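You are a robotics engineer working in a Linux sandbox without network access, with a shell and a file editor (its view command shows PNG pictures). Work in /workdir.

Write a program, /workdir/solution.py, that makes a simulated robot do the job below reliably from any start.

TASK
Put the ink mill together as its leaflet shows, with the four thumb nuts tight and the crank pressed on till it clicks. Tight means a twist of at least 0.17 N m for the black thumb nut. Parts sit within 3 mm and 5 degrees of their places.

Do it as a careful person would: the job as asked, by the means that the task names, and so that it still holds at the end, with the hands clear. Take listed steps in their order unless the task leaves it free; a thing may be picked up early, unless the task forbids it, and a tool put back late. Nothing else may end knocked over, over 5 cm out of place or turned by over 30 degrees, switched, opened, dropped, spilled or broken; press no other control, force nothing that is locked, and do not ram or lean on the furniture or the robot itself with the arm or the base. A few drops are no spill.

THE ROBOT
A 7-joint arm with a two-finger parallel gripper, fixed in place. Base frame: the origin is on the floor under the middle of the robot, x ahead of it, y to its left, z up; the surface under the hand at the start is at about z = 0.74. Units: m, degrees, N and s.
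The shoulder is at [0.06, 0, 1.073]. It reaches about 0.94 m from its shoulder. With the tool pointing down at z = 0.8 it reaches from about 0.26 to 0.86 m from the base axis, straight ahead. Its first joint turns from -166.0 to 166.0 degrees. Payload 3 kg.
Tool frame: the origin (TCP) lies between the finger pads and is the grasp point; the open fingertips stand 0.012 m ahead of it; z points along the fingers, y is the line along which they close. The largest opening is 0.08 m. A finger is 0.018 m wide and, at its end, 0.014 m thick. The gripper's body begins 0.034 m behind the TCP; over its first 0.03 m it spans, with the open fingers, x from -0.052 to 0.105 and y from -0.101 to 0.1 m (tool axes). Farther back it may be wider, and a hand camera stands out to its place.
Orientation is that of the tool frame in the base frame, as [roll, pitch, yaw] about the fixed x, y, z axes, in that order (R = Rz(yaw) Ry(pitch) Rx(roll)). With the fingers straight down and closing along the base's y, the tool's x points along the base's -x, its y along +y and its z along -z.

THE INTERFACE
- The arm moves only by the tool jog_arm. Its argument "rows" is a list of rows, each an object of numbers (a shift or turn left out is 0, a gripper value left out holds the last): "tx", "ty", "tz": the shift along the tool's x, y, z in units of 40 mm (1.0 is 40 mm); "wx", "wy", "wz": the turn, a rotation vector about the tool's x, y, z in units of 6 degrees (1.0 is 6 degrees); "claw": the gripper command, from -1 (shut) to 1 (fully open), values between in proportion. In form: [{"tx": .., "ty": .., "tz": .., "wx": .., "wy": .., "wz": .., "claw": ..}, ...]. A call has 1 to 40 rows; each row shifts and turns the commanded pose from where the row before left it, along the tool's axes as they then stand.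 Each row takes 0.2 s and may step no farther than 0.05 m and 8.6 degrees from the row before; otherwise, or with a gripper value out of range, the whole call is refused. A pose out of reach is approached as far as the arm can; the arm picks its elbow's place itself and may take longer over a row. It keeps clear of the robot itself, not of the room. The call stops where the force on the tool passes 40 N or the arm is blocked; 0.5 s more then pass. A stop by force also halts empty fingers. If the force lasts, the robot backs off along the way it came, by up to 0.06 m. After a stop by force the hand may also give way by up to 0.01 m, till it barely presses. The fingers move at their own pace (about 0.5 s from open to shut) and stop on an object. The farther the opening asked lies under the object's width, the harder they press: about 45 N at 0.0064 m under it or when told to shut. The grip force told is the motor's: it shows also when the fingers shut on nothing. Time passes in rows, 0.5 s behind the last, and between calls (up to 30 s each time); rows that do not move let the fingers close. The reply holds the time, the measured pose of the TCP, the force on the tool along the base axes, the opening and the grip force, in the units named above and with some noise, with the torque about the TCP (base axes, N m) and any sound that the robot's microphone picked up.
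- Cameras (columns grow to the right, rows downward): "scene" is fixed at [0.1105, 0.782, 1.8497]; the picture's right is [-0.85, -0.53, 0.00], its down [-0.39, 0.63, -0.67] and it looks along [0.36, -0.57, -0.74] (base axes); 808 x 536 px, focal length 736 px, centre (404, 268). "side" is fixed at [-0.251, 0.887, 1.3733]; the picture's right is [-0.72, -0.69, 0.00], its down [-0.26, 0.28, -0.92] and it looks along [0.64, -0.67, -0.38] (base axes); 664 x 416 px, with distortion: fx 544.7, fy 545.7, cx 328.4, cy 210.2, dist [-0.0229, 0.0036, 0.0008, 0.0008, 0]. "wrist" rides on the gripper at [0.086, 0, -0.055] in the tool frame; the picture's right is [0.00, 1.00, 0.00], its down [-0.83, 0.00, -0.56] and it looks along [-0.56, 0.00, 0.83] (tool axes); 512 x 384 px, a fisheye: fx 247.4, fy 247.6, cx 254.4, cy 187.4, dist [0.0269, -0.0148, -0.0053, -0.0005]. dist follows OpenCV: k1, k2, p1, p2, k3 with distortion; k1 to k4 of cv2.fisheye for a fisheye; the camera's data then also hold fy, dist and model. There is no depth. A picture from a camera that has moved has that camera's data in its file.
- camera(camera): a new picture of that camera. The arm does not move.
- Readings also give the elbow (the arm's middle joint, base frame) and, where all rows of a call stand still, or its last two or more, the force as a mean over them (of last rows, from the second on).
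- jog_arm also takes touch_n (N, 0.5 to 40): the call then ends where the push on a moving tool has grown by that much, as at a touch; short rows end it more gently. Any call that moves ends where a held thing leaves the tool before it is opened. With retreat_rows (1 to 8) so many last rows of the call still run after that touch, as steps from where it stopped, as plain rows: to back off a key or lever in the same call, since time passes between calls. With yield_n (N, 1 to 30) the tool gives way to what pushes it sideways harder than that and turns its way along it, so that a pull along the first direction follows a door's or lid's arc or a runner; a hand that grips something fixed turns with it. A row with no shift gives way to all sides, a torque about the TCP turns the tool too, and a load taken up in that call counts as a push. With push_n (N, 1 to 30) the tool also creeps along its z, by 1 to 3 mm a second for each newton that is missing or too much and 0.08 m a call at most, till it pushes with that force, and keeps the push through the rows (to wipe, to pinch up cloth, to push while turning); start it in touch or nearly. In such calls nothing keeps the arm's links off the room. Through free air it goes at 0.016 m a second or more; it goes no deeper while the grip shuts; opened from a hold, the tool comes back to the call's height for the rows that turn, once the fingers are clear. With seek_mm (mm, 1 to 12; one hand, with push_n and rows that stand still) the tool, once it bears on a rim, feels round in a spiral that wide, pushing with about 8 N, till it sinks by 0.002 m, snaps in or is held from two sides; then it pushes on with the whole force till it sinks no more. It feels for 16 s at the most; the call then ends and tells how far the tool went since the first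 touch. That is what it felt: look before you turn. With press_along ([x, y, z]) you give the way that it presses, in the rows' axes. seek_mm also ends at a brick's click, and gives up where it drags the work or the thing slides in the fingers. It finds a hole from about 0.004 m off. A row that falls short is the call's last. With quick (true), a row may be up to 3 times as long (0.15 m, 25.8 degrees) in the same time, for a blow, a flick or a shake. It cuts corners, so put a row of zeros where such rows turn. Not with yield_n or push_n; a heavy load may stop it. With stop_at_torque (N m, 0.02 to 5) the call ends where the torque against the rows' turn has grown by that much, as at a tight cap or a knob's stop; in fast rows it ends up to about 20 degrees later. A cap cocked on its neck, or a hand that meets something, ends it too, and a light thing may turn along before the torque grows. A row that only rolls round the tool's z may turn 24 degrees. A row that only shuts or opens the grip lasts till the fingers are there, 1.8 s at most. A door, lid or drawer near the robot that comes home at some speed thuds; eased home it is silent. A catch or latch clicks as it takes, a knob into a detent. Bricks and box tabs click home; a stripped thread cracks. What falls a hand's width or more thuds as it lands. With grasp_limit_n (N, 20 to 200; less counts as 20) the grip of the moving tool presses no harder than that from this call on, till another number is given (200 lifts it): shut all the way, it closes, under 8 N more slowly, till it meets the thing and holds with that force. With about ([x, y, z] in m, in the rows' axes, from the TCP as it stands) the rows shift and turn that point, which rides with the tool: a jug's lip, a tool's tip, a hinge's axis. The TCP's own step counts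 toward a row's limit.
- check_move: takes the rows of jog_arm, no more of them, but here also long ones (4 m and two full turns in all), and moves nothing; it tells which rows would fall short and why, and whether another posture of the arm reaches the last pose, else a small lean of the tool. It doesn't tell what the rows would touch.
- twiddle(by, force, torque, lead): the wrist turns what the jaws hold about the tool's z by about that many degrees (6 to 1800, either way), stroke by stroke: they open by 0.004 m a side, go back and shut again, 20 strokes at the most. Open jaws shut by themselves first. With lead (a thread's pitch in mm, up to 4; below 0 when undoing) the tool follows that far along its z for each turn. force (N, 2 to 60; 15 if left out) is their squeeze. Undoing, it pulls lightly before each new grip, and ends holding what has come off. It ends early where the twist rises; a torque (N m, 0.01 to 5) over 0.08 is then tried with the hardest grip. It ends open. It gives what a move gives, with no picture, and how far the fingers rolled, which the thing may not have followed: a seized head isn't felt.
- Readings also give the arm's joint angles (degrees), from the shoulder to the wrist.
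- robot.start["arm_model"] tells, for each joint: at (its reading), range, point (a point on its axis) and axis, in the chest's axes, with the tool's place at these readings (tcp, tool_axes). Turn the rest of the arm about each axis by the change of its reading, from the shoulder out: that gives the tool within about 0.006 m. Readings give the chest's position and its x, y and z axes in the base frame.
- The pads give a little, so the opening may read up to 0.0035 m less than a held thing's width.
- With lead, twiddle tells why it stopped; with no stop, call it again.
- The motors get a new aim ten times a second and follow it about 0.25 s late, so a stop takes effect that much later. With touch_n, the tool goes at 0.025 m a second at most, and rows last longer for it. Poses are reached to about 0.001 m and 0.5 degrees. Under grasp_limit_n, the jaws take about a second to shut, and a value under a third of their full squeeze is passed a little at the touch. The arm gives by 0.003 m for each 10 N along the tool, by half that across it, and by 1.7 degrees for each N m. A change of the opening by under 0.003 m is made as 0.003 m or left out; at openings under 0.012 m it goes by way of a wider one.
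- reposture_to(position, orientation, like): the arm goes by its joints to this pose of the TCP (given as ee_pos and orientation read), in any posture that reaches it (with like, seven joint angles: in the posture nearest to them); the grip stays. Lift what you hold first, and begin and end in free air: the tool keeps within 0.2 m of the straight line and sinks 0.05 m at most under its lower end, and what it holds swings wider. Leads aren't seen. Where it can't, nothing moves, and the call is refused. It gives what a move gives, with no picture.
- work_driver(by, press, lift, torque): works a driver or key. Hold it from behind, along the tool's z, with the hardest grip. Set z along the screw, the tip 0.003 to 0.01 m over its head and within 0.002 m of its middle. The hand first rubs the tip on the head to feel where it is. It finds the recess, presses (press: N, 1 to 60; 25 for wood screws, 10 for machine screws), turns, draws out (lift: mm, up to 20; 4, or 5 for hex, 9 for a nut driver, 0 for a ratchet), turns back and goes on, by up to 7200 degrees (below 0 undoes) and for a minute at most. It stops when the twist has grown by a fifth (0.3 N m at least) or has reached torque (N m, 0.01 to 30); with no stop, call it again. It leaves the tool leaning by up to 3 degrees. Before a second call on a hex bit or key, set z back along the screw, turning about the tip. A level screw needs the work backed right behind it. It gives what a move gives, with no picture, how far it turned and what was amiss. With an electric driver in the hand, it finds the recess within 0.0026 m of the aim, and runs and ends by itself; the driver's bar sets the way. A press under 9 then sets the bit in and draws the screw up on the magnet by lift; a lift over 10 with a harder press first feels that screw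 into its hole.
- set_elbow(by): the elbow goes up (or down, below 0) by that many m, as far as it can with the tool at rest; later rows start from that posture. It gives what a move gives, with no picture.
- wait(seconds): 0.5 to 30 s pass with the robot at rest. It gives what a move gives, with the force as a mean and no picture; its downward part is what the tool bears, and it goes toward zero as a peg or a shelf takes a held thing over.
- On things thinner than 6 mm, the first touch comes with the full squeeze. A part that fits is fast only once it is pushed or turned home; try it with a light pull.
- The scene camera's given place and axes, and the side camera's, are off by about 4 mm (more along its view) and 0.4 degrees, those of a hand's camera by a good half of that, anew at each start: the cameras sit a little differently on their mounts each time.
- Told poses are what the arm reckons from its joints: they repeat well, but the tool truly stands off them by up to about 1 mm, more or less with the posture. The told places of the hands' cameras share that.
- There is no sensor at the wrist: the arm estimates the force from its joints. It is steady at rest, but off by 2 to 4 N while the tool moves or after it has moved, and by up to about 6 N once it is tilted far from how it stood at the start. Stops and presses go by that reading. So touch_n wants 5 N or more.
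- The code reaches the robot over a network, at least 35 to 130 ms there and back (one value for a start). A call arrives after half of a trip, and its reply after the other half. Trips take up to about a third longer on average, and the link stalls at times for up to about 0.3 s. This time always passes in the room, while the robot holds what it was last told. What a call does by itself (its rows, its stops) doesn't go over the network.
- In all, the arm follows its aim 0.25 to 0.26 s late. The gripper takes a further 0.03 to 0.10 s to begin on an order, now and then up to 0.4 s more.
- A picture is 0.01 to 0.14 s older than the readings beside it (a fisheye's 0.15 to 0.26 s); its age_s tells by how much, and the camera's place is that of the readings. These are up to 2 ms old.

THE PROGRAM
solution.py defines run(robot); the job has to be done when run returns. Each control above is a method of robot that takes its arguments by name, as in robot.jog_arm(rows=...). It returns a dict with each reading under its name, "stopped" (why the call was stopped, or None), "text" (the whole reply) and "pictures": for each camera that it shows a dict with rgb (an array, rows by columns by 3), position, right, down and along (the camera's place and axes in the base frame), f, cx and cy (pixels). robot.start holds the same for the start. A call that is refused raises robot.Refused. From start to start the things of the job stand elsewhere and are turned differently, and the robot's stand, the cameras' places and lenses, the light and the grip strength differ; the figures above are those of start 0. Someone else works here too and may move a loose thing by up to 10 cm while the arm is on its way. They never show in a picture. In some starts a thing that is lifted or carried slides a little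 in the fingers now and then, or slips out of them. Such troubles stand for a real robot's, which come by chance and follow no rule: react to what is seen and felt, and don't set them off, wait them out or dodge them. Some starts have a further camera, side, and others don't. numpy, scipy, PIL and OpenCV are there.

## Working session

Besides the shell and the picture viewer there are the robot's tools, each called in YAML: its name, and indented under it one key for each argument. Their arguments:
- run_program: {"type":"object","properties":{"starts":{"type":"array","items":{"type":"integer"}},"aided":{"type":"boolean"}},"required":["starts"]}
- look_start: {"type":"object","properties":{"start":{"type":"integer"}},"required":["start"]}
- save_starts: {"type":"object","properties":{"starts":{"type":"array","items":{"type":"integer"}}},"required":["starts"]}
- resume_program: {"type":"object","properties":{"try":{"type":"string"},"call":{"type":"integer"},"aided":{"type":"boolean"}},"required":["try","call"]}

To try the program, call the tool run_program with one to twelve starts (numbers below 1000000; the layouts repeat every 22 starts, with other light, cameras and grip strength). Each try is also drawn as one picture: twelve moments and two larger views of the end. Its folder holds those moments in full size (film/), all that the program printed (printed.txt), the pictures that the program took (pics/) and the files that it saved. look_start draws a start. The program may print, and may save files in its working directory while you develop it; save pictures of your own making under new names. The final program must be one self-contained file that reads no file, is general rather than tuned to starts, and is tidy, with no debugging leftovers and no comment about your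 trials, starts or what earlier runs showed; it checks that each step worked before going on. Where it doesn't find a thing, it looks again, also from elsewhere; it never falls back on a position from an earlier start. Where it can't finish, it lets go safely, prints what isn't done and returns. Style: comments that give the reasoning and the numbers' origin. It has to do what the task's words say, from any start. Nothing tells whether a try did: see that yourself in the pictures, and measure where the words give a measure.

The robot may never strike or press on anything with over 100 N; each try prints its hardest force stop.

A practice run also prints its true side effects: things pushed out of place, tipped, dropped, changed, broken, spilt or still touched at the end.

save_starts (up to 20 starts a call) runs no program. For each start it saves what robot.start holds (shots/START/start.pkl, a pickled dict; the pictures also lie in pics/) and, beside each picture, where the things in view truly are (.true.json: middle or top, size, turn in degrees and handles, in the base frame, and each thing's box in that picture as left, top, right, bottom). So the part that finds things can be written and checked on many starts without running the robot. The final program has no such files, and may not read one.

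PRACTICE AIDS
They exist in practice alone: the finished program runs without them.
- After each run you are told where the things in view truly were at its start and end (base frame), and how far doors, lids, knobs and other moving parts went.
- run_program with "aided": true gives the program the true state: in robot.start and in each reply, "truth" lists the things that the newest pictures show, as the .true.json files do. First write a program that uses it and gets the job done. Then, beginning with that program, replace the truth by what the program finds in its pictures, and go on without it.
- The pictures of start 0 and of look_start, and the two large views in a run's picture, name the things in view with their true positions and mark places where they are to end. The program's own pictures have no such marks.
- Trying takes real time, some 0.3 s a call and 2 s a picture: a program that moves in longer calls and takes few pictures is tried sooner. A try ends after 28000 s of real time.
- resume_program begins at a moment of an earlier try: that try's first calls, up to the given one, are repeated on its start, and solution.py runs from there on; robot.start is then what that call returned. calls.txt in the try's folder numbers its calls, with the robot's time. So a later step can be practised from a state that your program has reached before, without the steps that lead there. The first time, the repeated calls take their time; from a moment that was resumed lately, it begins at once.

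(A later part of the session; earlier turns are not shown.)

View /workdir/pics/a.png

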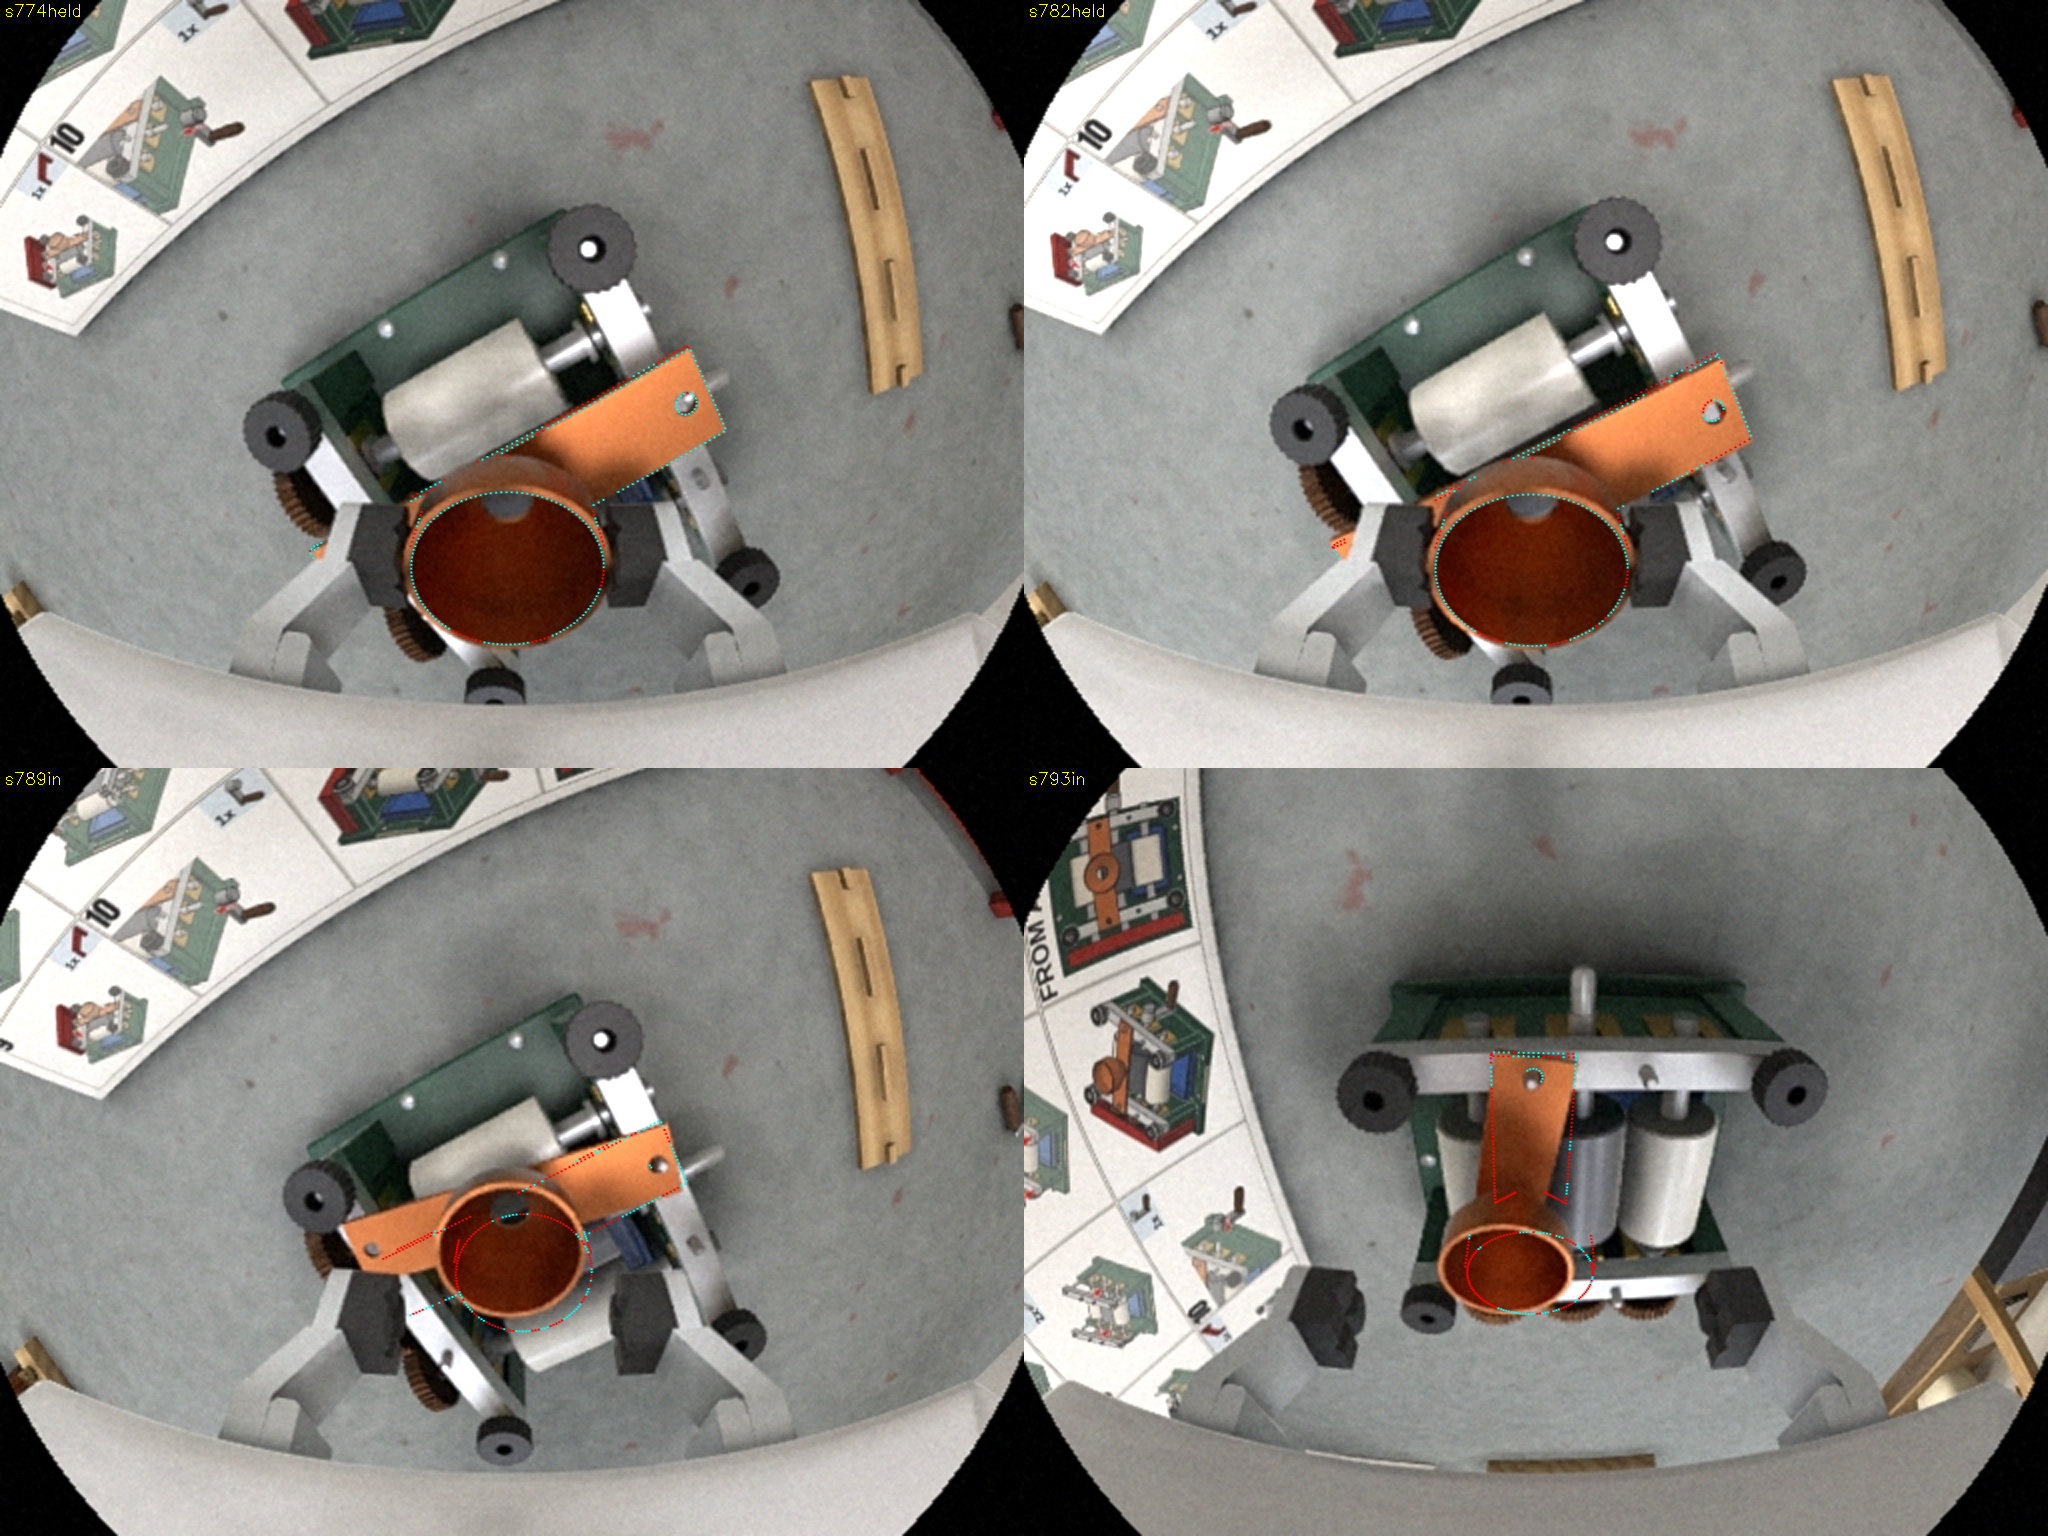

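```bash
cd /workdir/dev && cat > st.py <<'E'
import sys,glob,re
# st.py runs step : notes of a step
for pat in sys.argv[1].split(','):
  for d in sorted(glob.glob(f'/workdir/runs/{pat}*'),key=lambda d:int(d.split('start')[1])):
    n=None; o=[]
    try: f=open(d+'/log.txt')
    except: continue
    for l in f:
        if '====' in l: n=l.split()[3]
        elif n in sys.argv[2].split(',') and re.match('# ('+sys.argv[3]+')',l): o.append(l[2:].strip()[:int(sys.argv[4]) if len(sys.argv)>4 else 90])
    if o: print(d.split('/')[-1],' ; '.join(o))
E
python st.py 018,019,020 16 'take|felt|sought|TROUBLE|seated' 75; cat p1_geom.py | sed -n 1,400p
```

```text
020_start25 take 0.0018 True 0.042 0.056 [0.415 -8.28 0.773 0 -0 170] skew 1.48e-24 [-1 ; felt 0.115 [0.1 -0.7 -0.1 | 0.3 -0.2 -0.1] [-0.7 -0.1 1.7] ; seated 0.97 0.106 (0.971 0.979) [0.1 -0.1 0.1 | 0.1 -0.1 0.1]
020_start28 take 0.00385 True 0.042 0.056 [0.71 22.5 0.773 0 -0 76.8] skew 2.43e-16 [3. ; felt 1.03 [0.4 -0.1 -1.0 | 0.1 -0.3 0.3] [-0.7 -0.2 0.4] ; seated 0.969 -0.0341 (0.964 0.968) [-0.4 -0.3 -0.0 | 0.2 -0.1 -0.2]
020_start30 take 0.00407 True 0.042 0.056 [0.716 -3.18 0.773 0 -0 123] skew 1.01e-15 [- ; felt 7.74 [0.1 -0.0 -7.7 | 0.1 -0.1 -0.4] [2.5 -0.7 -2.5] ; sought 0.0363 [0.7 -0.9 -0.0 | -0.1 0.0 -4.8] [0.9 -1 -1.1] ; seated 0.798 1.37 (0.943 0.97) [1.2 -0.9 1.4 | -0.1 0.3 -0.3]
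020_start31 take 1.8 True 0.042 0.056 [0.84 21.4 0.775 -12.8 -15.4 140] skew 1.89e-15 [ ; felt 8.63 [3.2 -0.3 -8.0 | -0.1 -0.0 -0.2] [0.5 0.2 1.6] ; sought 2.73 [-0.6 0.2 -3.1 | 0.1 0.4 -2.5] [4.6 0 -0.2] ; TROUBLE it doesn't go in ; felt 6.63 [3.6 -0.1 -5.7 | 0.2 -0.1 -0.4] [3.3 -2.3 1.2] ; sought -1.67 [7.2 -3.7 4.5 | 0.2 -0.8 0.2] [2.4 -0.9 3.2] ; seated 0.464 -0.883 (0.782 0.936) [0.1 0.1 -0.9 | 0.5 -0.2 -1.0] ; seated 0.361 1.53 (0.839 0.971) [1.2 -0.7 1.5 | 0.2 0.2 -2.1] ; TROUBLE it isn't in its seat ; TROUBLE none is to be seen ; TROUBLE none is to be seen ; TROUBLE none is to be seen ; TROUBLE none is to be seen ; TROUBLE none is to be seen ; TROUBLE none is to be seen ; TROUBLE none is to be seen ; TROUBLE none is to be seen ; TROUBLE none is to be seen ; TROUBLE none is to be seen ; TROUBLE none is to be seen ; TROUBLE none is to be seen ; TROUBLE none is to be seen ; TROUBLE none is to be seen
020_start33 take 0.904 True 0.042 0.056 [0.723 -7.13 0.774 -4.36 9 25.9] skew 6.8e-16 [ ; felt -0.105 [0.1 -0.2 0.1 | 0.1 0.1 -0.3] [-1.4 -2 0.5] ; seated 0.881 0.891 (0.928 0.965) [-0.1 0.3 0.9 | 0.1 -0.1 0.2]
020_start35 take 0.00298 True 0.042 0.056 [0.73 7.32 0.773 0 -0 117] skew 2.7e-15 [1.65 ; felt 4.85 [-0.9 -0.6 -4.9 | -0.8 -0.1 -0.2] [0.9 0.4 -0.2] ; sought 0.749 [1.5 -0.7 -0.7 | -0.5 -0.8 -5.6] [2.6 0.1 1.2] ; seated 0.877 1.58 (0.941 0.97) [0.8 -1.2 1.6 | -0.1 0.1 0.3]
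020_start36 take 3.13 True 0.042 0.062 [0.859 67.2 0.773 8.61 -22.4 111] skew 24 [2.14e ; TROUBLE it has slid in the fingers ; TROUBLE it has slid in the fingers ; take 0.0159 True 0.042 0.056 [0.704 59.7 0.771 0 -0 -8.43] skew 0.0361 [0.1 ; felt -0.241 [-0.7 0.0 0.2 | -0.2 -0.0 -0.2] [0.6 -1.4 0.4] ; seated 0.931 -0.411 (0.946 0.962) [0.3 -0.7 -0.4 | -0.1 0.3 0.3]
020_start37 take 1.79 True 0.042 0.056 [0.831 57.6 0.775 -14.4 -13.9 134] skew 4.61e-15 ; felt -0.0455 [0.1 1.2 0.1 | 0.1 -0.2 0.0] [-0.1 -0.3 1.4] ; seated 0.907 0.12 (0.908 0.962) [0.0 0.1 0.1 | 0.4 0.1 -0.1]
020_start38 take 0.00663 True 0.042 0.056 [0.793 -35.6 0.773 0 -0 -65.3] skew 1.94e-16  ; felt -0.265 [0.0 -0.6 0.3 | -0.0 0.1 -0.1] [-0.6 -0.2 4.3] ; seated 0.972 -0.127 (0.955 0.979) [0.3 -0.0 -0.1 | 0.2 0.0 0.1]
020_start39 take 0.00278 True 0.042 0.056 [0.761 48.2 0.773 0 -0 31.8] skew 0 [3.98e-08 ; felt 2.38 [0.4 1.0 -2.4 | -0.1 0.0 -0.3] [1.1 1.2 -0.4] ; sought 1.18 [-1.4 1.1 -1.2 | -0.9 0.5 -0.3] [7 3.6 6.4] ; seated 0.893 0.646 (0.972 0.95) [0.2 -0.3 0.6 | -0.8 0.1 -0.1]
020_start40 take 0.00407 True 0.042 0.056 [0.681 -1.3 0.773 0 -0 92] skew 4.12e-17 [-1. ; felt 0.356 [-0.3 -0.2 -0.4 | -0.1 -0.0 -0.0] [-0.6 -1.2 3.5] ; seated 0.975 0.381 (0.928 0.979) [-0.3 0.8 0.4 | 0.2 0.1 -0.0]
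020_start41 take 0.899 True 0.042 0.056 [0.818 59.6 0.774 -5.75 -8.18 -35.1] skew 5.21e ; felt 2.53 [-0.4 0.2 -2.5 | 0.1 0.2 -0.0] [-0.7 -1.3 1.9] ; sought 2.23 [0.7 0.7 -2.4 | 0.5 -0.5 1.0] [0.9 -1.1 0.9] ; TROUBLE it doesn't go in ; felt -0.0353 [-0.1 0.1 0.1 | 0.2 0.1 0.1] [-3.3 0.7 3.8] ; seated 0.889 0.287 (0.966 0.97) [-0.2 0.0 0.3 | -0.1 -0.3 0.1]
import contextlib
import dataclasses
import functools
import itertools

import cv2
import numpy as np
from scipy.spatial import ConvexHull, cKDTree
from scipy.spatial.transform import Rotation

MM = 0.001
EX, EY, EZ = np.eye(3)


# ---------------------------------------------------------------- poses

def unit(v):
    v = np.asarray(v, float)
    return v / np.sqrt((v * v).sum(-1, keepdims=True) + 1e-24)


def cross(a, b):
    return np.array([a[1] * b[2] - a[2] * b[1], a[2] * b[0] - a[0] * b[2], a[0] * b[1] - a[1] * b[0]])


def pose(p=(0, 0, 0), R=None):
    T = np.eye(4)
    T[:3, 3] = p
    if R is not None:
        T[:3, :3] = R
    return T


def shift(x=0.0, y=0.0, z=0.0):
    return pose((x, y, z))


def raised(T, height):
    return shift(z=height) @ T


def turn(axis, degrees):
    return pose(R=Rotation.from_rotvec(unit(axis) * degrees, degrees=True).as_matrix())


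def about(point, R):
    """The turn R, made about a point instead of the origin."""
    return pose(point) @ R @ pose(-point)


def inv(T):
    return pose(-T[:3, :3].T @ T[:3, 3], T[:3, :3].T)


def apply(T, points):
    return np.asarray(points, float) @ T[:3, :3].T + T[:3, 3]


def motion(x):
    """The pose given by six numbers: a shift (m) and a rotation vector (rad)."""
    return pose(x[:3], Rotation.from_rotvec(x[3:6]).as_matrix())


def numbers(T):
    return np.r_[T[:3, 3], Rotation.from_matrix(T[:3, :3]).as_rotvec()]


def gap(A, B):
    """How far two poses lie apart, in m and in degrees."""
    x = numbers(inv(A) @ B)
    return np.linalg.norm(x[:3]), np.degrees(np.linalg.norm(x[3:]))


def alike(A, B, metres, degrees):
    return bool(np.all(np.array(gap(A, B)) < (metres, degrees)))


def angle(a, b):
    return np.degrees(np.arccos(np.clip(unit(a) @ unit(b), -1, 1)))


def heading(v):
    return np.degrees(np.arctan2(v[1], v[0]))


def across(v):
    """Two unit vectors square to v and to each other."""
    a = unit(cross(v, EZ if abs(unit(v)[2]) < 0.9 else EX))
    return a, cross(unit(v), a)


# ---------------------------------------------------------------- shapes

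class Shape:
    """A rigid thing: convex solids, and the edges by which a camera knows it.

    It is built from measures in mm and kept in m. What is added takes the
    `colour` and the `lip` that are set then. A lip is a rounded edge round the
    z axis, which shows only where one of its two faces is turned from the eye:
    1 if they face up and outward, -1 if up and inward, or down and outward.
    """

    def __init__(self, spacing=1.5, colour=None):
        self.spacing, self.colour, self.lip = spacing * MM, colour, 0
        self.solids, self.colours, self.rods, self._edges = [], [], [], []

    def hull(self, corners):
        corners = np.array(corners, float) * MM
        planes = ConvexHull(corners).equations
        planes = planes[np.sort(np.unique(planes.round(7), axis=0, return_index=True)[1])]
        self.solids.append((corners, planes))
        self.colours.append(self.colour)

    def line(self, a, b, crease=False):
        a, b = np.array(a, float) * MM, np.array(b, float) * MM
        n = max(1, int(np.linalg.norm(b - a) / self.spacing + 0.3))
        points = a + np.outer((np.arange(n) + 0.5) / n, b - a)
        self._edges.append((points, np.tile(unit(b - a), (n, 1)), [crease] * n, [self.lip] * n))

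    def arc(self, centre, u, v, radius, start=0, end=360):
        n = max(2, int(np.radians(end - start) * radius * MM / min(self.spacing, MM) + 0.3))
        a = np.radians(start + (end - start) * (np.arange(n) + 0.5) / n)[:, None]
        points = (np.array(centre) + radius * (np.cos(a) * u + np.sin(a) * v)) * MM
        self._edges.append((points, np.cos(a) * v - np.sin(a) * u, [False] * n, [self.lip] * n))

    def box(self, x, y, z, edges=True):
        corners = np.array(list(itertools.product(x, y, z)), float)
        self.hull(corners)
        for i, j in itertools.combinations(range(8), 2):
            if edges and i ^ j in (1, 2, 4):
                self.line(corners[i], corners[j], crease=True)

    def rod(self, a, b, ra, rb=None, rims=(0, 1)):
        a, b, rb = np.array(a, float), np.array(b, float), ra if rb is None else rb
        u, v = across(b - a)
        ring = np.array([np.cos(t) * u + np.sin(t) * v for t in np.arange(16) * np.pi / 8])
        self.hull(np.r_[a + ra * ring, b + rb * ring])
        self.rods.append((a * MM, b * MM, ra * MM, rb * MM))
        for k in rims:
            self.arc((a, b)[k], u, v, (ra, rb)[k])

    def done(self):
        """Finishes the shape. Seams between flush boxes are no edges and are dropped."""
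        self.corners = np.concatenate([c for c, _ in self.solids])
        self.centres = np.array([c.mean(0) for c, _ in self.solids])
        self.radii = np.array([np.linalg.norm(c - c.mean(0), axis=1).max() for c, _ in self.solids])
        self.middle = (self.corners.min(0) + self.corners.max(0)) / 2
        self.radius = np.linalg.norm(self.corners - self.middle, axis=1).max()
        if self._edges:
            points, tangents, crease, lip = (np.concatenate(a) for a in zip(*self._edges))
            u, v = np.roll(tangents, 1, axis=1), np.roll(tangents, 2, axis=1)
            filled = sum(self.depth(points + 0.2 * MM * (i * u + j * v)) > 0
                         for i in (-1, 1) for j in (-1, 1))
            keep = ~crease | (filled % 2 == 1)
            walls = np.cross(tangents, EZ)
            walls *= (lip * np.sign(np.sum(walls * points, axis=1)))[:, None]
            self.points, self.tangents, self.walls = points[keep], tangents[keep], walls[keep]
        return self

    def skin(self, spacing):
        """Points spread over the surface, their outward normals and their colours."""
        rng = np.random.default_rng(0)
        found = []
        for (corners, _), colour in zip(self.solids, self.colours):
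            hull = ConvexHull(corners)
            faces = corners[hull.simplices]
            area = np.linalg.norm(np.cross(*(faces[:, 1:] - faces[:, :1]).swapaxes(0, 1)), axis=1)
            n = int(area.sum() / 2 / spacing ** 2) + 1
            pick = np.searchsorted(np.cumsum(area), (np.arange(n) + 0.5) / n * area.sum())
            points = np.einsum("ni,nij->nj", rng.dirichlet(np.ones(3), n), faces[pick])
            found.append((points, hull.equations[pick, :3], np.full(n, colour, object)))
        points, normals, colours = (np.concatenate(a) for a in zip(*found))
        outer = self.depth(points + 0.3 * MM * normals) < 0
        return points[outer], normals[outer], colours[outer]

    def depth(self, points):
        """How deep points lie inside; below zero, how far outside at least."""
        return np.max([-(p[:, :3] @ points.T + p[:, 3:]).max(0) for _, p in self.solids], axis=0)

    def hides(self, points, eye, grow=-0.12 * MM):
        """Which points the shape, grown by a margin, hides from the eye."""
        hidden = np.zeros(len(points), bool)
        rays, to = points - eye, self.centres - eye
        ahead = np.maximum(unit(rays) @ to.T, 0)
        near = (to * to).sum(1) - ahead ** 2 < (self.radii + 2 * abs(grow)) ** 2
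        for k in np.flatnonzero(near.any(0)):
            some, planes = np.flatnonzero(near[:, k]), self.solids[k][1]
            rate = planes[:, :3] @ rays[some].T + 1e-15
            t = (grow - planes[:, :3] @ eye - planes[:, 3])[:, None] / rate
            enter, leave = np.where(rate < 0, t, 0).max(0), np.where(rate < 0, 1, t).min(0)
            hidden[some] |= np.maximum(enter, 0) < np.minimum(leave, 1)
        return hidden

    def outline(self, eye):
        """Points and tangents of all edges, with the lips and the rods' flanks as the eye sees them."""
        sight = eye - self.points
        sharp = np.sum(self.walls * sight, axis=1) * sight[:, 2] <= 0
        points, tangents = [self.points[sharp]], [self.tangents[sharp]]
        for a, b, ra, rb in self.rods:
            length, axis = np.linalg.norm(b - a), unit(b - a)
            along = (eye - a) @ axis
            away = eye - a - along * axis
            cos = np.clip((ra + (rb - ra) * along / length) / np.linalg.norm(away), -1, 1)
            n = max(1, int(length / self.spacing + 0.3))
            for side in (-1, 1):
                out = cos * unit(away) + side * np.sqrt(1 - cos ** 2) * cross(axis, unit(away))
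                first, last = a + ra * out, b + rb * out
                points.append(first + np.outer((np.arange(n) + 0.5) / n, last - first))
                tangents.append(np.tile(unit(last - first), (n, 1)))
        return np.concatenate(points), np.concatenate(tangents)


# ---------------------------------------------------------------- pictures

class View:
    """A picture with its camera.

    `mount` corrects the camera's told place; `tint` is its colour cast, if that is known.
    """

    def __init__(self, picture, mount=np.eye(4), tint=None):
        self.rgb, self.tint = np.ascontiguousarray(picture["rgb"]), tint
        axes = np.array([picture["right"], picture["down"], picture["along"]], float).T
        self.told = pose(picture["position"], Rotation.from_matrix(axes).as_matrix())
        self.T = self.told @ mount
        self.focal = np.array([picture["f"], picture.get("fy", picture["f"])])
        self.centre = np.array([picture["cx"], picture["cy"]])
        self.fisheye = picture.get("model") == "fisheye"
        self.dist = np.array(picture.get("dist", np.zeros(5)), float)
        self.size = np.array(self.rgb.shape[1::-1])
        self.cover = []  # posed shapes that stand in this view's way
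        self.smooth = cv2.GaussianBlur(self.rgb.astype(np.float32), (0, 0), 0.6)

    @property
    def eye(self):
        return self.T[:3, 3]

    def grid(self, step=1):
        return np.mgrid[0:self.size[0]:step, 0:self.size[1]:step].T

    def _stretch(self, t):
        k = self.dist
        return 1 + t ** 2 * (k[0] + t ** 2 * (k[1] + t ** 2 * (k[2] + t ** 2 * k[3])))

    def pixels(self, q):
        """Pixels of points that are given in the camera's axes."""
        if self.fisheye:
            r = np.maximum(np.hypot(q[..., 0], q[..., 1]), 1e-12)
            t = np.minimum(np.arctan2(r, q[..., 2]), 1.4)
            xy = q[..., :2] * (t * self._stretch(t) / r)[..., None]
        else:
            xy = q[..., :2] / np.maximum(q[..., 2:], 1e-6)
            r2 = np.minimum(np.sum(xy ** 2, axis=-1, keepdims=True), 2)
            xy = xy * (1 + r2 * (self.dist[0] + r2 * self.dist[1]))
        return xy * self.focal + self.centre

    def project(self, points):
        return self.pixels(apply(inv(self.T), points))

    def rays(self, pixels):
        xy = (np.asarray(pixels, float) - self.centre) / self.focal
        bent = np.maximum(np.linalg.norm(xy, axis=-1, keepdims=True), 1e-9)
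        t = bent
        for _ in range(8):
            t = bent / (self._stretch(t) if self.fisheye
                        else 1 + t ** 2 * (self.dist[0] + t ** 2 * self.dist[1]))
        t = t if self.fisheye else np.arctan(t)
        return np.concatenate([xy / bent * np.sin(t), np.cos(t)], axis=-1) @ self.T[:3, :3].T

    def on_level(self, pixels, z):
        rays = self.rays(pixels)
        return self.eye + rays * (z - self.eye[2]) / np.minimum(rays[..., 2:], -1e-3)

    def inside(self, pixels, margin=3):
        ok = np.all((pixels > margin) & (pixels < self.size - 1 - margin), axis=-1)
        if self.fisheye:  # its picture fades to black outside a circle
            ok &= np.linalg.norm(pixels - self.centre, axis=-1) < 1.03 * self.focal[0] - margin
        return ok

    def sample(self, pixels, image=None):
        """Colours (or another image's values) between the pixels."""
        image = self.smooth if image is None else image
        flat = np.asarray(pixels, np.float32).reshape(-1, 2)
        padded = np.zeros((len(flat) // 1024 + 1, 1024, 2), np.float32)
        padded.reshape(-1, 2)[:len(flat)] = flat
        out = cv2.remap(image, padded, None, cv2.INTER_CUBIC, borderMode=cv2.BORDER_REPLICATE)
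        return out.reshape((-1,) + image.shape[2:])[:len(flat)].reshape(
            np.shape(pixels)[:-1] + image.shape[2:])


def covered(view, points, cover, grow=0.0):
    """Which points lie behind one of the posed shapes in `cover`."""
    hidden = np.zeros(len(points), bool)
    if cover and len(points):
        to = np.array([apply(T, shape.middle) for shape, T in cover]) - view.eye
        off = (to * to).sum(1) - np.maximum(unit(points - view.eye) @ to.T, 0).max(0) ** 2
        for (shape, T), miss in zip(cover, off):
            if miss < (shape.radius + 2 * abs(grow)) ** 2:
                back = inv(T)
                hidden |= shape.hides(apply(back, points), apply(back, view.eye), grow)
    return hidden


class Edges:
    """The visible edges of a posed shape, matched to the edges in a picture.

    Each edge point looks along its normal for a steep change of colour, up to
    `reach` pixels away. With a long reach the points first agree on one shift
    of the whole outline, so that each doesn't run to an edge of its own.
    """

    def __init__(self, view, shape, T, reach, cover=()):
        eye = apply(inv(T), view.eye)
        points, tangents = shape.outline(eye)
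        world = apply(T, points)
        at = view.project(world)
        keep = np.flatnonzero(view.inside(at, 4))
        keep = keep[~shape.hides(points[keep], eye)]
        keep = keep[~covered(view, world[keep], cover, 0.7 * MM)]
        way = view.project(apply(T, points[keep] + 1e-4 * tangents[keep])) - at[keep]
        self.view, self.index, self.points = view, keep, points[keep]
        at, along = at[keep], unit(way)
        self.normals = along[:, ::-1] * [1, -1]

        steps = np.arange(-reach - 1, reach + 1.01, 0.5)
        line = at[:, None] + steps[:, None] * self.normals[:, None]
        profile = np.mean([view.sample(line + s * along[:, None]) for s in (-1.5, 0, 1.5)], axis=0)
        slope = np.linalg.norm(profile[:, 2:] - profile[:, :-2], axis=2)
        steps = steps[2:-2]
        left, mid, right = slope[:, :-2], slope[:, 1:-1], slope[:, 2:]
        expected, width = np.zeros((len(at), 1)), 0.6 * reach
        if reach > 4 and len(at):
            shifts = np.mgrid[-reach:reach + 1, -reach:reach + 1].reshape(2, -1)
            shifts = shifts[:, np.hypot(*shifts) <= reach]
            some = slice(None, None, len(at) // 400 + 1)
            votes = cv2.GaussianBlur(mid[some] / (mid[some] + 20), (7, 1), 0.15 * reach)
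            column = np.rint(2 * (self.normals[some] @ shifts + reach - 0.5)).astype(int)
            votes = np.take_along_axis(votes, column.clip(0, len(steps) - 1), axis=1).sum(0)
            agreed = shifts[:, np.argmax(votes * (1 - 0.08 * (np.hypot(*shifts) / reach) ** 2))]
            expected, width = (self.normals @ agreed)[:, None], 0.35 * reach
        merit = np.where((mid > left) & (mid >= right), np.sqrt(mid), 0)
        merit = merit * np.exp(-0.5 * ((steps - expected) / width) ** 2)
        best = (np.arange(len(at)), merit.argmax(1))
        bend = np.minimum(left[best] - 2 * mid[best] + right[best], -1e-6)
        self.offset = steps[best[1]] + np.clip(0.25 * (left[best] - right[best]) / bend, -0.3, 0.3)
        self.found = at + self.offset[:, None] * self.normals
        self.strength = np.where(merit[best] > 0, mid[best], 0)

        # Grain gives slopes of about 4. An edge seen end-on tells little, and
        # two edges that lie nearer together than the blur pull at each other.
        self.weight = self.strength ** 2 / (self.strength ** 2 + 8.0 ** 2)
        scale = 1e-4 * view.focal[0] / np.linalg.norm(world[keep] - view.eye, axis=1)
        self.share = np.minimum(np.linalg.norm(way, axis=1) / scale, 1)
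        if len(at):
            i, j = cKDTree(at).query_pairs(4.0, output_type="ndarray").T
            apart = np.abs(np.sum((at[i] - at[j]) * self.normals[i], axis=1))
            crowded = (apart > 0.6) & (apart < 3) & (np.abs(np.sum(along[i] * along[j], 1)) > 0.8)
            self.share[np.unique(np.r_[i[crowded], j[crowded]])] *= 0.15
        self.weight *= self.share

    def misses(self, T, camera=None, points=None):
        """Pixels by which the edges of the shape at T miss those found."""
        camera = self.view.T if camera is None else camera
        at = self.view.pixels(apply(inv(camera) @ T, self.points if points is None else points))
        return np.sum((at - self.found) * self.normals, axis=1)

    def support(self, T):
        """The share of the edges that the picture bears out."""
        hit = (np.abs(self.misses(T)) < 1.0) & (self.strength > 6)
        return np.sum(self.share * hit) / max(np.sum(self.share), 1e-9)


def solve(misses, weight, x, spread, scale, rounds=4):
    """Robust least squares. `spread` is how far each unknown is expected from zero.

    Neighbouring edge points share their errors, so each counts as good to one pixel only.
    """
    x, spread = np.array(x, float), np.asarray(spread, float)
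    r = misses(x)
    J = np.array([(misses(x + 1e-6 * e) - r) / 1e-6 for e in np.eye(len(x))]).T
    for _ in range(rounds):
        w = weight / (1 + (r / scale) ** 2) ** 2
        step = -np.linalg.solve(J.T @ (w[:, None] * J) + np.diag(spread ** -2),
                                J.T @ (w * r) + x / spread ** 2)
        x, r = x + step, r + J @ step
    return x
```

```bash
cd /workdir/dev && for s in 30 35 31 41; do echo == $s; awk '/======== step 16/{f=1} /======== step 17/{f=0} f' /workdir/runs/020_start$s/log.txt | grep -v 'camera$' | sed -E 's/jog_arm //; s/ t=[0-9.]+//; s/ e=.*q=\[[^]]*\]//; s/stops so far: [0-9]+, the hardest at [0-9]+ N//' | cut -c1-330 | head -32 | tail -26; done
```

```text
== 30
# picture s938near
# take 0.00407 True 0.042 0.056 [0.716 -3.18 0.773 0 -0 123] skew 1.01e-15 [-4.78e-09 7.98e-09 33]
939 ((rows 2)) p=[0.7742, -0.0405, 0.8179] F=[1.4, -0.4, -1.0] M=[0.18, -0.01, -0.04] w=0.0562 g=0.0 
940 ((rows 9) (touch_n 6)) p=[0.7744, -0.0394, 0.7733] F=[1.2, -0.2, -0.7] M=[-0.01, 0.03, -0.03] w=0.0562 g=0.1 
941 ((rows 1)) p=[0.7742, -0.0393, 0.7733] F=[1.1, -0.2, -0.7] M=[-0.01, 0.01, -0.01] w=0.0427 g=36.9 mean force: [1.03, -0.14, -0.72]
# gripped 0.0427 [-0.4 0.0 -0.3 | -0.2 0.2 -0.1]
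942 ((rows 5)) p=[0.7742, -0.0392, 0.8132] F=[0.8, -0.1, -3.0] M=[0.1, 0.01, -0.06] w=0.0427 g=36.8 
# in hand 0.0427 0.903 [-0.4 -0.2 1.2 | 0.1 -0.1 0.0]
# picture s943held
944 ((rows 31)) p=[0.6864, -0.2201, 0.8818] F=[0.2, -0.2, -2.4] M=[-0.01, 0.0, 0.02] w=0.0427 g=36.7 
# or slid 0.825 0.826 [0.4 -0.0 -0.4 | 0.2 -0.6 0.2] 
# in hand 0.0427 0.825 [0.4 -0.1 -0.4 | 0.1 -0.3 0.1]
# picture s945held
# frame 0.852 [-0.2 0.2 0.1 | -0.0 0.0 -0.5]
946 ((rows 4) (touch_n 6)) p=[0.6856, -0.2197, 0.8655] F=[1.0, -0.2, -1.7] M=[0.18, 0.07, 0.02] w=0.0427 g=37.6 
947 ((rows 2)) p=[0.6858, -0.2201, 0.8673] F=[1.1, -0.7, -1.9] M=[0.12, 0.08, 0.05] w=0.0427 g=37.3 
948 ((rows 2)) p=[0.6859, -0.2201, 0.867] F=[1.3, -1.1, -1.9] M=[0.17, 0.02, -0.09] w=0.0427 g=36.5 
949 ((rows 5) (touch_n 6)) p=[0.686, -0.2202, 0.8619] F=[2.5, -0.7, -2.5] M=[0.09, 0.3, 0.01] w=0.0426 g=36.5 stopped in row 4: the force on the tool changed by as much as was asked; the commanded pose now lies on the row's line, as far along as the tool got
# felt 7.74 [0.1 -0.0 -7.7 | 0.1 -0.1 -0.4] [2.5 -0.7 -2.5]
950 ((rows 5) (push_n 8) (press_along (-0.00989 -0.00452 1)) (seek_mm 3)) p=[0.6849, -0.22, 0.8542] F=[0.9, -1.0, -1.1] M=[0.07, 0.11, 0.11] w=0.0418 g=34.0 mean force: [4.2, -1.46, 5.2] / the tool went since the first touch: [-0.0019, 0.0009, -0.0053] / stopped in row 5: it sank and bears again, or is held from two sides; the c
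# sought 0.0363 [0.7 -0.9 -0.0 | -0.1 0.0 -4.8] [0.9 -1 -1.1]
951 ((rows 1)) p=[0.6849, -0.2199, 0.8541] F=[0.8, -0.6, -1.4] M=[0.05, 0.12, 0.01] w=0.0478 g=0.1 mean force: [0.8, -0.62, -1.38]
952 ((rows 6)) p=[0.6848, -0.2201, 0.8997] F=[0.4, -0.7, -1.8] M=[0.07, -0.02, -0.05] w=0.0478 g=0.1 
# frame 0.895 [-0.3 0.2 0.4 | 0.0 0.1 -0.0]
# seated 0.798 1.37 (0.943 0.97) [1.2 -0.9 1.4 | -0.1 0.3 -0.3] 
# picture s953in
== 35
706 ((rows 14)) p=[0.7834, 0.0932, 0.8285] F=[0.8, 0.3, -0.7] M=[0.07, 0.07, -0.02] w=0.0557 g=0.1 
# close look hopper 0.81 [0.4 0.1 -0.0 | 0.0 -0.0 0.0]
# picture s707near
# take 0.00298 True 0.042 0.056 [0.73 7.32 0.773 0 -0 117] skew 2.7e-15 [1.65e-09 4.91e-09 33]
708 ((rows 2)) p=[0.7846, 0.0925, 0.8181] F=[0.2, -0.8, 0.0] M=[0.12, -0.11, -0.02] w=0.0557 g=0.1 
709 ((rows 10) (touch_n 6)) p=[0.784, 0.094, 0.7728] F=[1.3, -1.1, -0.5] M=[0.23, -0.06, 0.1] w=0.0557 g=0.1 
710 ((rows 1)) p=[0.7839, 0.0939, 0.7727] F=[1.1, -1.1, -0.5] M=[0.19, -0.07, 0.07] w=0.0427 g=36.9 mean force: [1.13, -1.09, -0.56]
# gripped 0.0427 [-0.9 -0.3 0.3 | -0.0 0.2 0.0]
711 ((rows 5)) p=[0.7837, 0.0931, 0.8129] F=[1.3, -0.1, -2.2] M=[0.16, 0.16, -0.13] w=0.0427 g=36.9 
# in hand 0.0427 0.921 [-1.0 -0.1 0.7 | 0.1 -0.2 0.0]
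# picture s712held
713 ((rows 32)) p=[0.6866, -0.1203, 0.8807] F=[0.3, -0.2, -2.4] M=[0.1, -0.04, -0.06] w=0.0427 g=37.4 
# or slid 0.823 0.828 [0.5 -0.1 -0.4 | 0.3 -0.5 0.3] 
# in hand 0.0427 0.823 [0.6 -0.1 -0.5 | 0.1 -0.3 0.2]
# picture s714held
# frame 0.846 [-0.4 -0.2 0.0 | -0.1 0.1 -0.0]
715 ((rows 4) (touch_n 6)) p=[0.6864, -0.1205, 0.8654] F=[1.5, -1.0, -0.9] M=[0.27, 0.15, 0.0] w=0.0427 g=38.0 
716 ((rows 5) (touch_n 6)) p=[0.6862, -0.122, 0.8578] F=[0.9, 0.4, -0.2] M=[0.15, -0.04, 0.03] w=0.0425 g=36.5 stopped in row 5: the force on the tool changed by as much as was asked; the commanded pose now lies on the row's line, as far along as the tool got
# felt 4.85 [-0.9 -0.6 -4.9 | -0.8 -0.1 -0.2] [0.9 0.4 -0.2]
717 ((rows 5) (push_n 8) (press_along (-0.0107 -0.0149 1)) (seek_mm 3)) p=[0.6849, -0.1199, 0.8537] F=[2.6, 0.1, 1.2] M=[0.35, 0.19, -0.18] w=0.0418 g=33.1 mean force: [0.71, -0.75, 6.01] / the tool went since the first touch: [-0.0016, 0.0019, -0.0042] / stopped in row 5: it sank and bears again, or is held from two sides; the 
# sought 0.749 [1.5 -0.7 -0.7 | -0.5 -0.8 -5.6] [2.6 0.1 1.2]
718 ((rows 1)) p=[0.6849, -0.1199, 0.8537] F=[1.7, -0.1, 0.1] M=[0.28, 0.17, -0.16] w=0.0477 g=0.0 mean force: [2.0, -0.19, 0.31]
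719 ((rows 6)) p=[0.6842, -0.1201, 0.8989] F=[0.4, -0.3, -1.8] M=[0.19, -0.05, 0.05] w=0.0477 g=0.2 
# frame 0.928 [-0.4 -0.7 0.2 | -0.0 0.1 -0.1]
# seated 0.877 1.58 (0.941 0.97) [0.8 -1.2 1.6 | -0.1 0.1 0.3] 
# picture s720in
== 31
769 ((rows 9) (touch_n 6)) p=[0.8425, 0.3061, 0.776] F=[3.1, 1.3, 1.6] M=[0.04, 0.13, 0.02] w=0.0563 g=0.1 
770 ((rows 1)) p=[0.8426, 0.3061, 0.7761] F=[1.2, 1.1, 0.9] M=[0.06, 0.03, -0.06] w=0.0434 g=31.9 mean force: [1.45, 1.22, 1.02] / 
# gripped 0.0434 [1.0 -0.2 -0.4 | -0.2 -0.0 0.3]
771 ((rows 5)) p=[0.8423, 0.3065, 0.8156] F=[2.1, 1.1, -0.1] M=[-0.01, 0.13, -0.04] w=0.0434 g=32.3 
# in hand 0.0434 0.897 [-1.2 -0.0 0.0 | 0.1 -0.3 0.2]
# picture s772held
773 ((rows 17)) p=[0.689, -0.0226, 0.8837] F=[2.1, 0.0, 0.4] M=[0.13, 0.11, -0.01] w=0.0434 g=32.1 
# or slid 0.839 0.851 [-0.0 0.0 0.1 | -0.1 -0.3 -0.2] 
# in hand 0.0434 0.839 [-0.0 0.0 0.1 | -0.0 -0.2 -0.0]
# picture s774held
# frame 0.849 [0.6 -0.3 0.4 | 0.0 -0.1 0.1]
775 ((rows 4) (touch_n 6)) p=[0.6879, -0.0214, 0.8692] F=[0.8, 1.5, 0.6] M=[0.04, 0.12, 0.12] w=0.0434 g=31.6 
776 ((rows 2)) p=[0.6883, -0.0207, 0.8693] F=[1.7, 0.2, 2.0] M=[0.24, 0.08, 0.01] w=0.0434 g=32.0 
777 ((rows 2)) p=[0.6885, -0.021, 0.8696] F=[2.0, 0.4, 1.3] M=[0.2, 0.12, -0.04] w=0.0434 g=32.3 
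778 ((rows 5) (touch_n 6)) p=[0.6887, -0.021, 0.8657] F=[0.5, 0.2, 1.6] M=[0.19, 0.04, 0.0] w=0.0434 g=31.3  / stopped in row 4: the force on the tool changed by as much as was asked; the commanded pose now lies on the row's line, as far along as the tool got
# felt 8.63 [3.2 -0.3 -8.0 | -0.1 -0.0 -0.2] [0.5 0.2 1.6]
779 ((rows 5) (push_n 8) (press_along (-0.35 -0.00716 0.937)) (seek_mm 3)) p=[0.6868, -0.0205, 0.8598] F=[4.6, 0.0, -0.2] M=[0.39, 0.3, 0.07] w=0.0431 g=31.6 mean force: [0.76, 1.02, 7.11] / the tool went since the first touch: [-0.0019, 0.0005, -0.0059] /  / stopped in row 5: it sank and bears again, or is held from two sides; 
# sought 2.73 [-0.6 0.2 -3.1 | 0.1 0.4 -2.5] [4.6 0 -0.2]
780 ((rows 6)) p=[0.6864, -0.0205, 0.8778] F=[1.3, 0.5, -0.6] M=[0.02, 0.18, -0.09] w=0.0431 g=31.0 
# TROUBLE it doesn't go in
781 ((rows 2)) p=[0.6873, -0.0202, 0.8848] F=[1.5, 0.1, -0.2] M=[0.23, 0.03, -0.15] w=0.0431 g=31.3 
# or slid 0.746 0.848 [-0.3 0.1 -0.2 | -1.1 0.7 2.8] 
# in hand 0.0431 0.746 [-0.5 0.1 -0.1 | -0.8 0.0 1.3]
# picture s782held
# frame 0.853 [0.5 -0.2 0.5 | 0.0 -0.1 0.1]
783 ((rows 4) (touch_n 6)) p=[0.6889, -0.0219, 0.87] F=[2.1, 0.0, -0.2] M=[0.06, 0.23, 0.06] w=0.0431 g=31.1 
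== 41
865 ((rows 9) (touch_n 6)) p=[0.4734, 0.7051, 0.7735] F=[-0.4, -0.1, -0.5] M=[-0.05, -0.18, 0.09] w=0.0559 g=0.0 
866 ((rows 1)) p=[0.4735, 0.7049, 0.7743] F=[0.4, -0.4, -0.4] M=[-0.17, -0.07, 0.12] w=0.0435 g=38.6 mean force: [0.25, -0.44, -0.53]
# gripped 0.0435 [0.4 -0.6 0.0 | -0.0 0.1 -0.0]
867 ((rows 5)) p=[0.4734, 0.7052, 0.815] F=[0.4, -0.8, -1.5] M=[-0.05, -0.08, -0.14] w=0.0435 g=38.7 
# in hand 0.0435 0.926 [-0.3 0.2 0.6 | 0.1 -0.2 -0.0]
# picture s868held
869 ((rows 13)) p=[0.5688, 0.4698, 0.882] F=[-0.1, -1.4, 0.1] M=[0.13, -0.16, 0.02] w=0.0435 g=38.8 
# in hand 0.0435 0.904 [0.0 -0.0 -0.0 | 0.0 -0.1 0.0]
# picture s870held
# frame 0.5 [0.1 -0.8 -1.7 | 0.1 -0.1 0.2]
871 ((rows 5) (touch_n 6)) p=[0.5711, 0.4693, 0.8651] F=[0.7, -0.8, 1.0] M=[0.04, -0.03, 0.05] w=0.0435 g=39.2 
872 ((rows 2)) p=[0.5703, 0.47, 0.8663] F=[1.2, -0.6, 0.7] M=[0.02, 0.01, -0.06] w=0.0435 g=38.9 
873 ((rows 2)) p=[0.5697, 0.4689, 0.8659] F=[1.0, -0.3, 0.8] M=[0.01, 0.09, 0.0] w=0.0435 g=38.7 
874 ((rows 2)) p=[0.571, 0.4692, 0.8652] F=[1.0, -1.3, 0.6] M=[-0.05, 0.19, 0.1] w=0.0435 g=38.9 
875 ((rows 2)) p=[0.5702, 0.4698, 0.8653] F=[0.9, -1.4, 0.5] M=[-0.08, 0.06, 0.04] w=0.0435 g=39.1 
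876 ((rows 5) (touch_n 6)) p=[0.5701, 0.4694, 0.8556] F=[-0.7, -1.3, 1.9] M=[0.01, -0.06, 0.11] w=0.0435 g=38.8 stopped in row 5: the force on the tool changed by as much as was asked; the commanded pose now lies on the row's line, as far along as the tool got
# felt 2.53 [-0.4 0.2 -2.5 | 0.1 0.2 -0.0] [-0.7 -1.3 1.9]
877 ((rows 5) (push_n 8) (press_along (0.165 -0.00154 0.986)) (seek_mm 3)) p=[0.569, 0.469, 0.8553] F=[0.9, -1.1, 0.9] M=[0.18, -0.08, 0.04] w=0.0435 g=39.3 mean force: [-1.65, -0.75, 8.45] / the tool went since the first touch: [-0.001, -0.0008, -0.0004] / stopped in row 5: it sank and bears again, or is held from two sides; th
# sought 2.23 [0.7 0.7 -2.4 | 0.5 -0.5 1.0] [0.9 -1.1 0.9]
878 ((rows 6)) p=[0.5682, 0.4695, 0.8725] F=[0.1, -1.5, 0.2] M=[-0.11, -0.05, -0.17] w=0.0435 g=38.6 
# TROUBLE it doesn't go in
879 ((rows 2)) p=[0.5702, 0.4695, 0.8834] F=[0.0, -1.2, -0.3] M=[0.03, -0.04, -0.06] w=0.0435 g=38.7 
# in hand 0.0435 0.921 [-0.0 0.1 -0.6 | -0.2 -0.3 -0.9]
# picture s880held
# frame 0.794 [-0.0 -0.6 1.1 | -0.0 0.0 -0.0]
881 ((rows 4) (touch_n 6)) p=[0.57, 0.4697, 0.8683] F=[-0.3, -0.9, 0.4] M=[0.11, -0.19, -0.05] w=0.0435 g=38.3 
```

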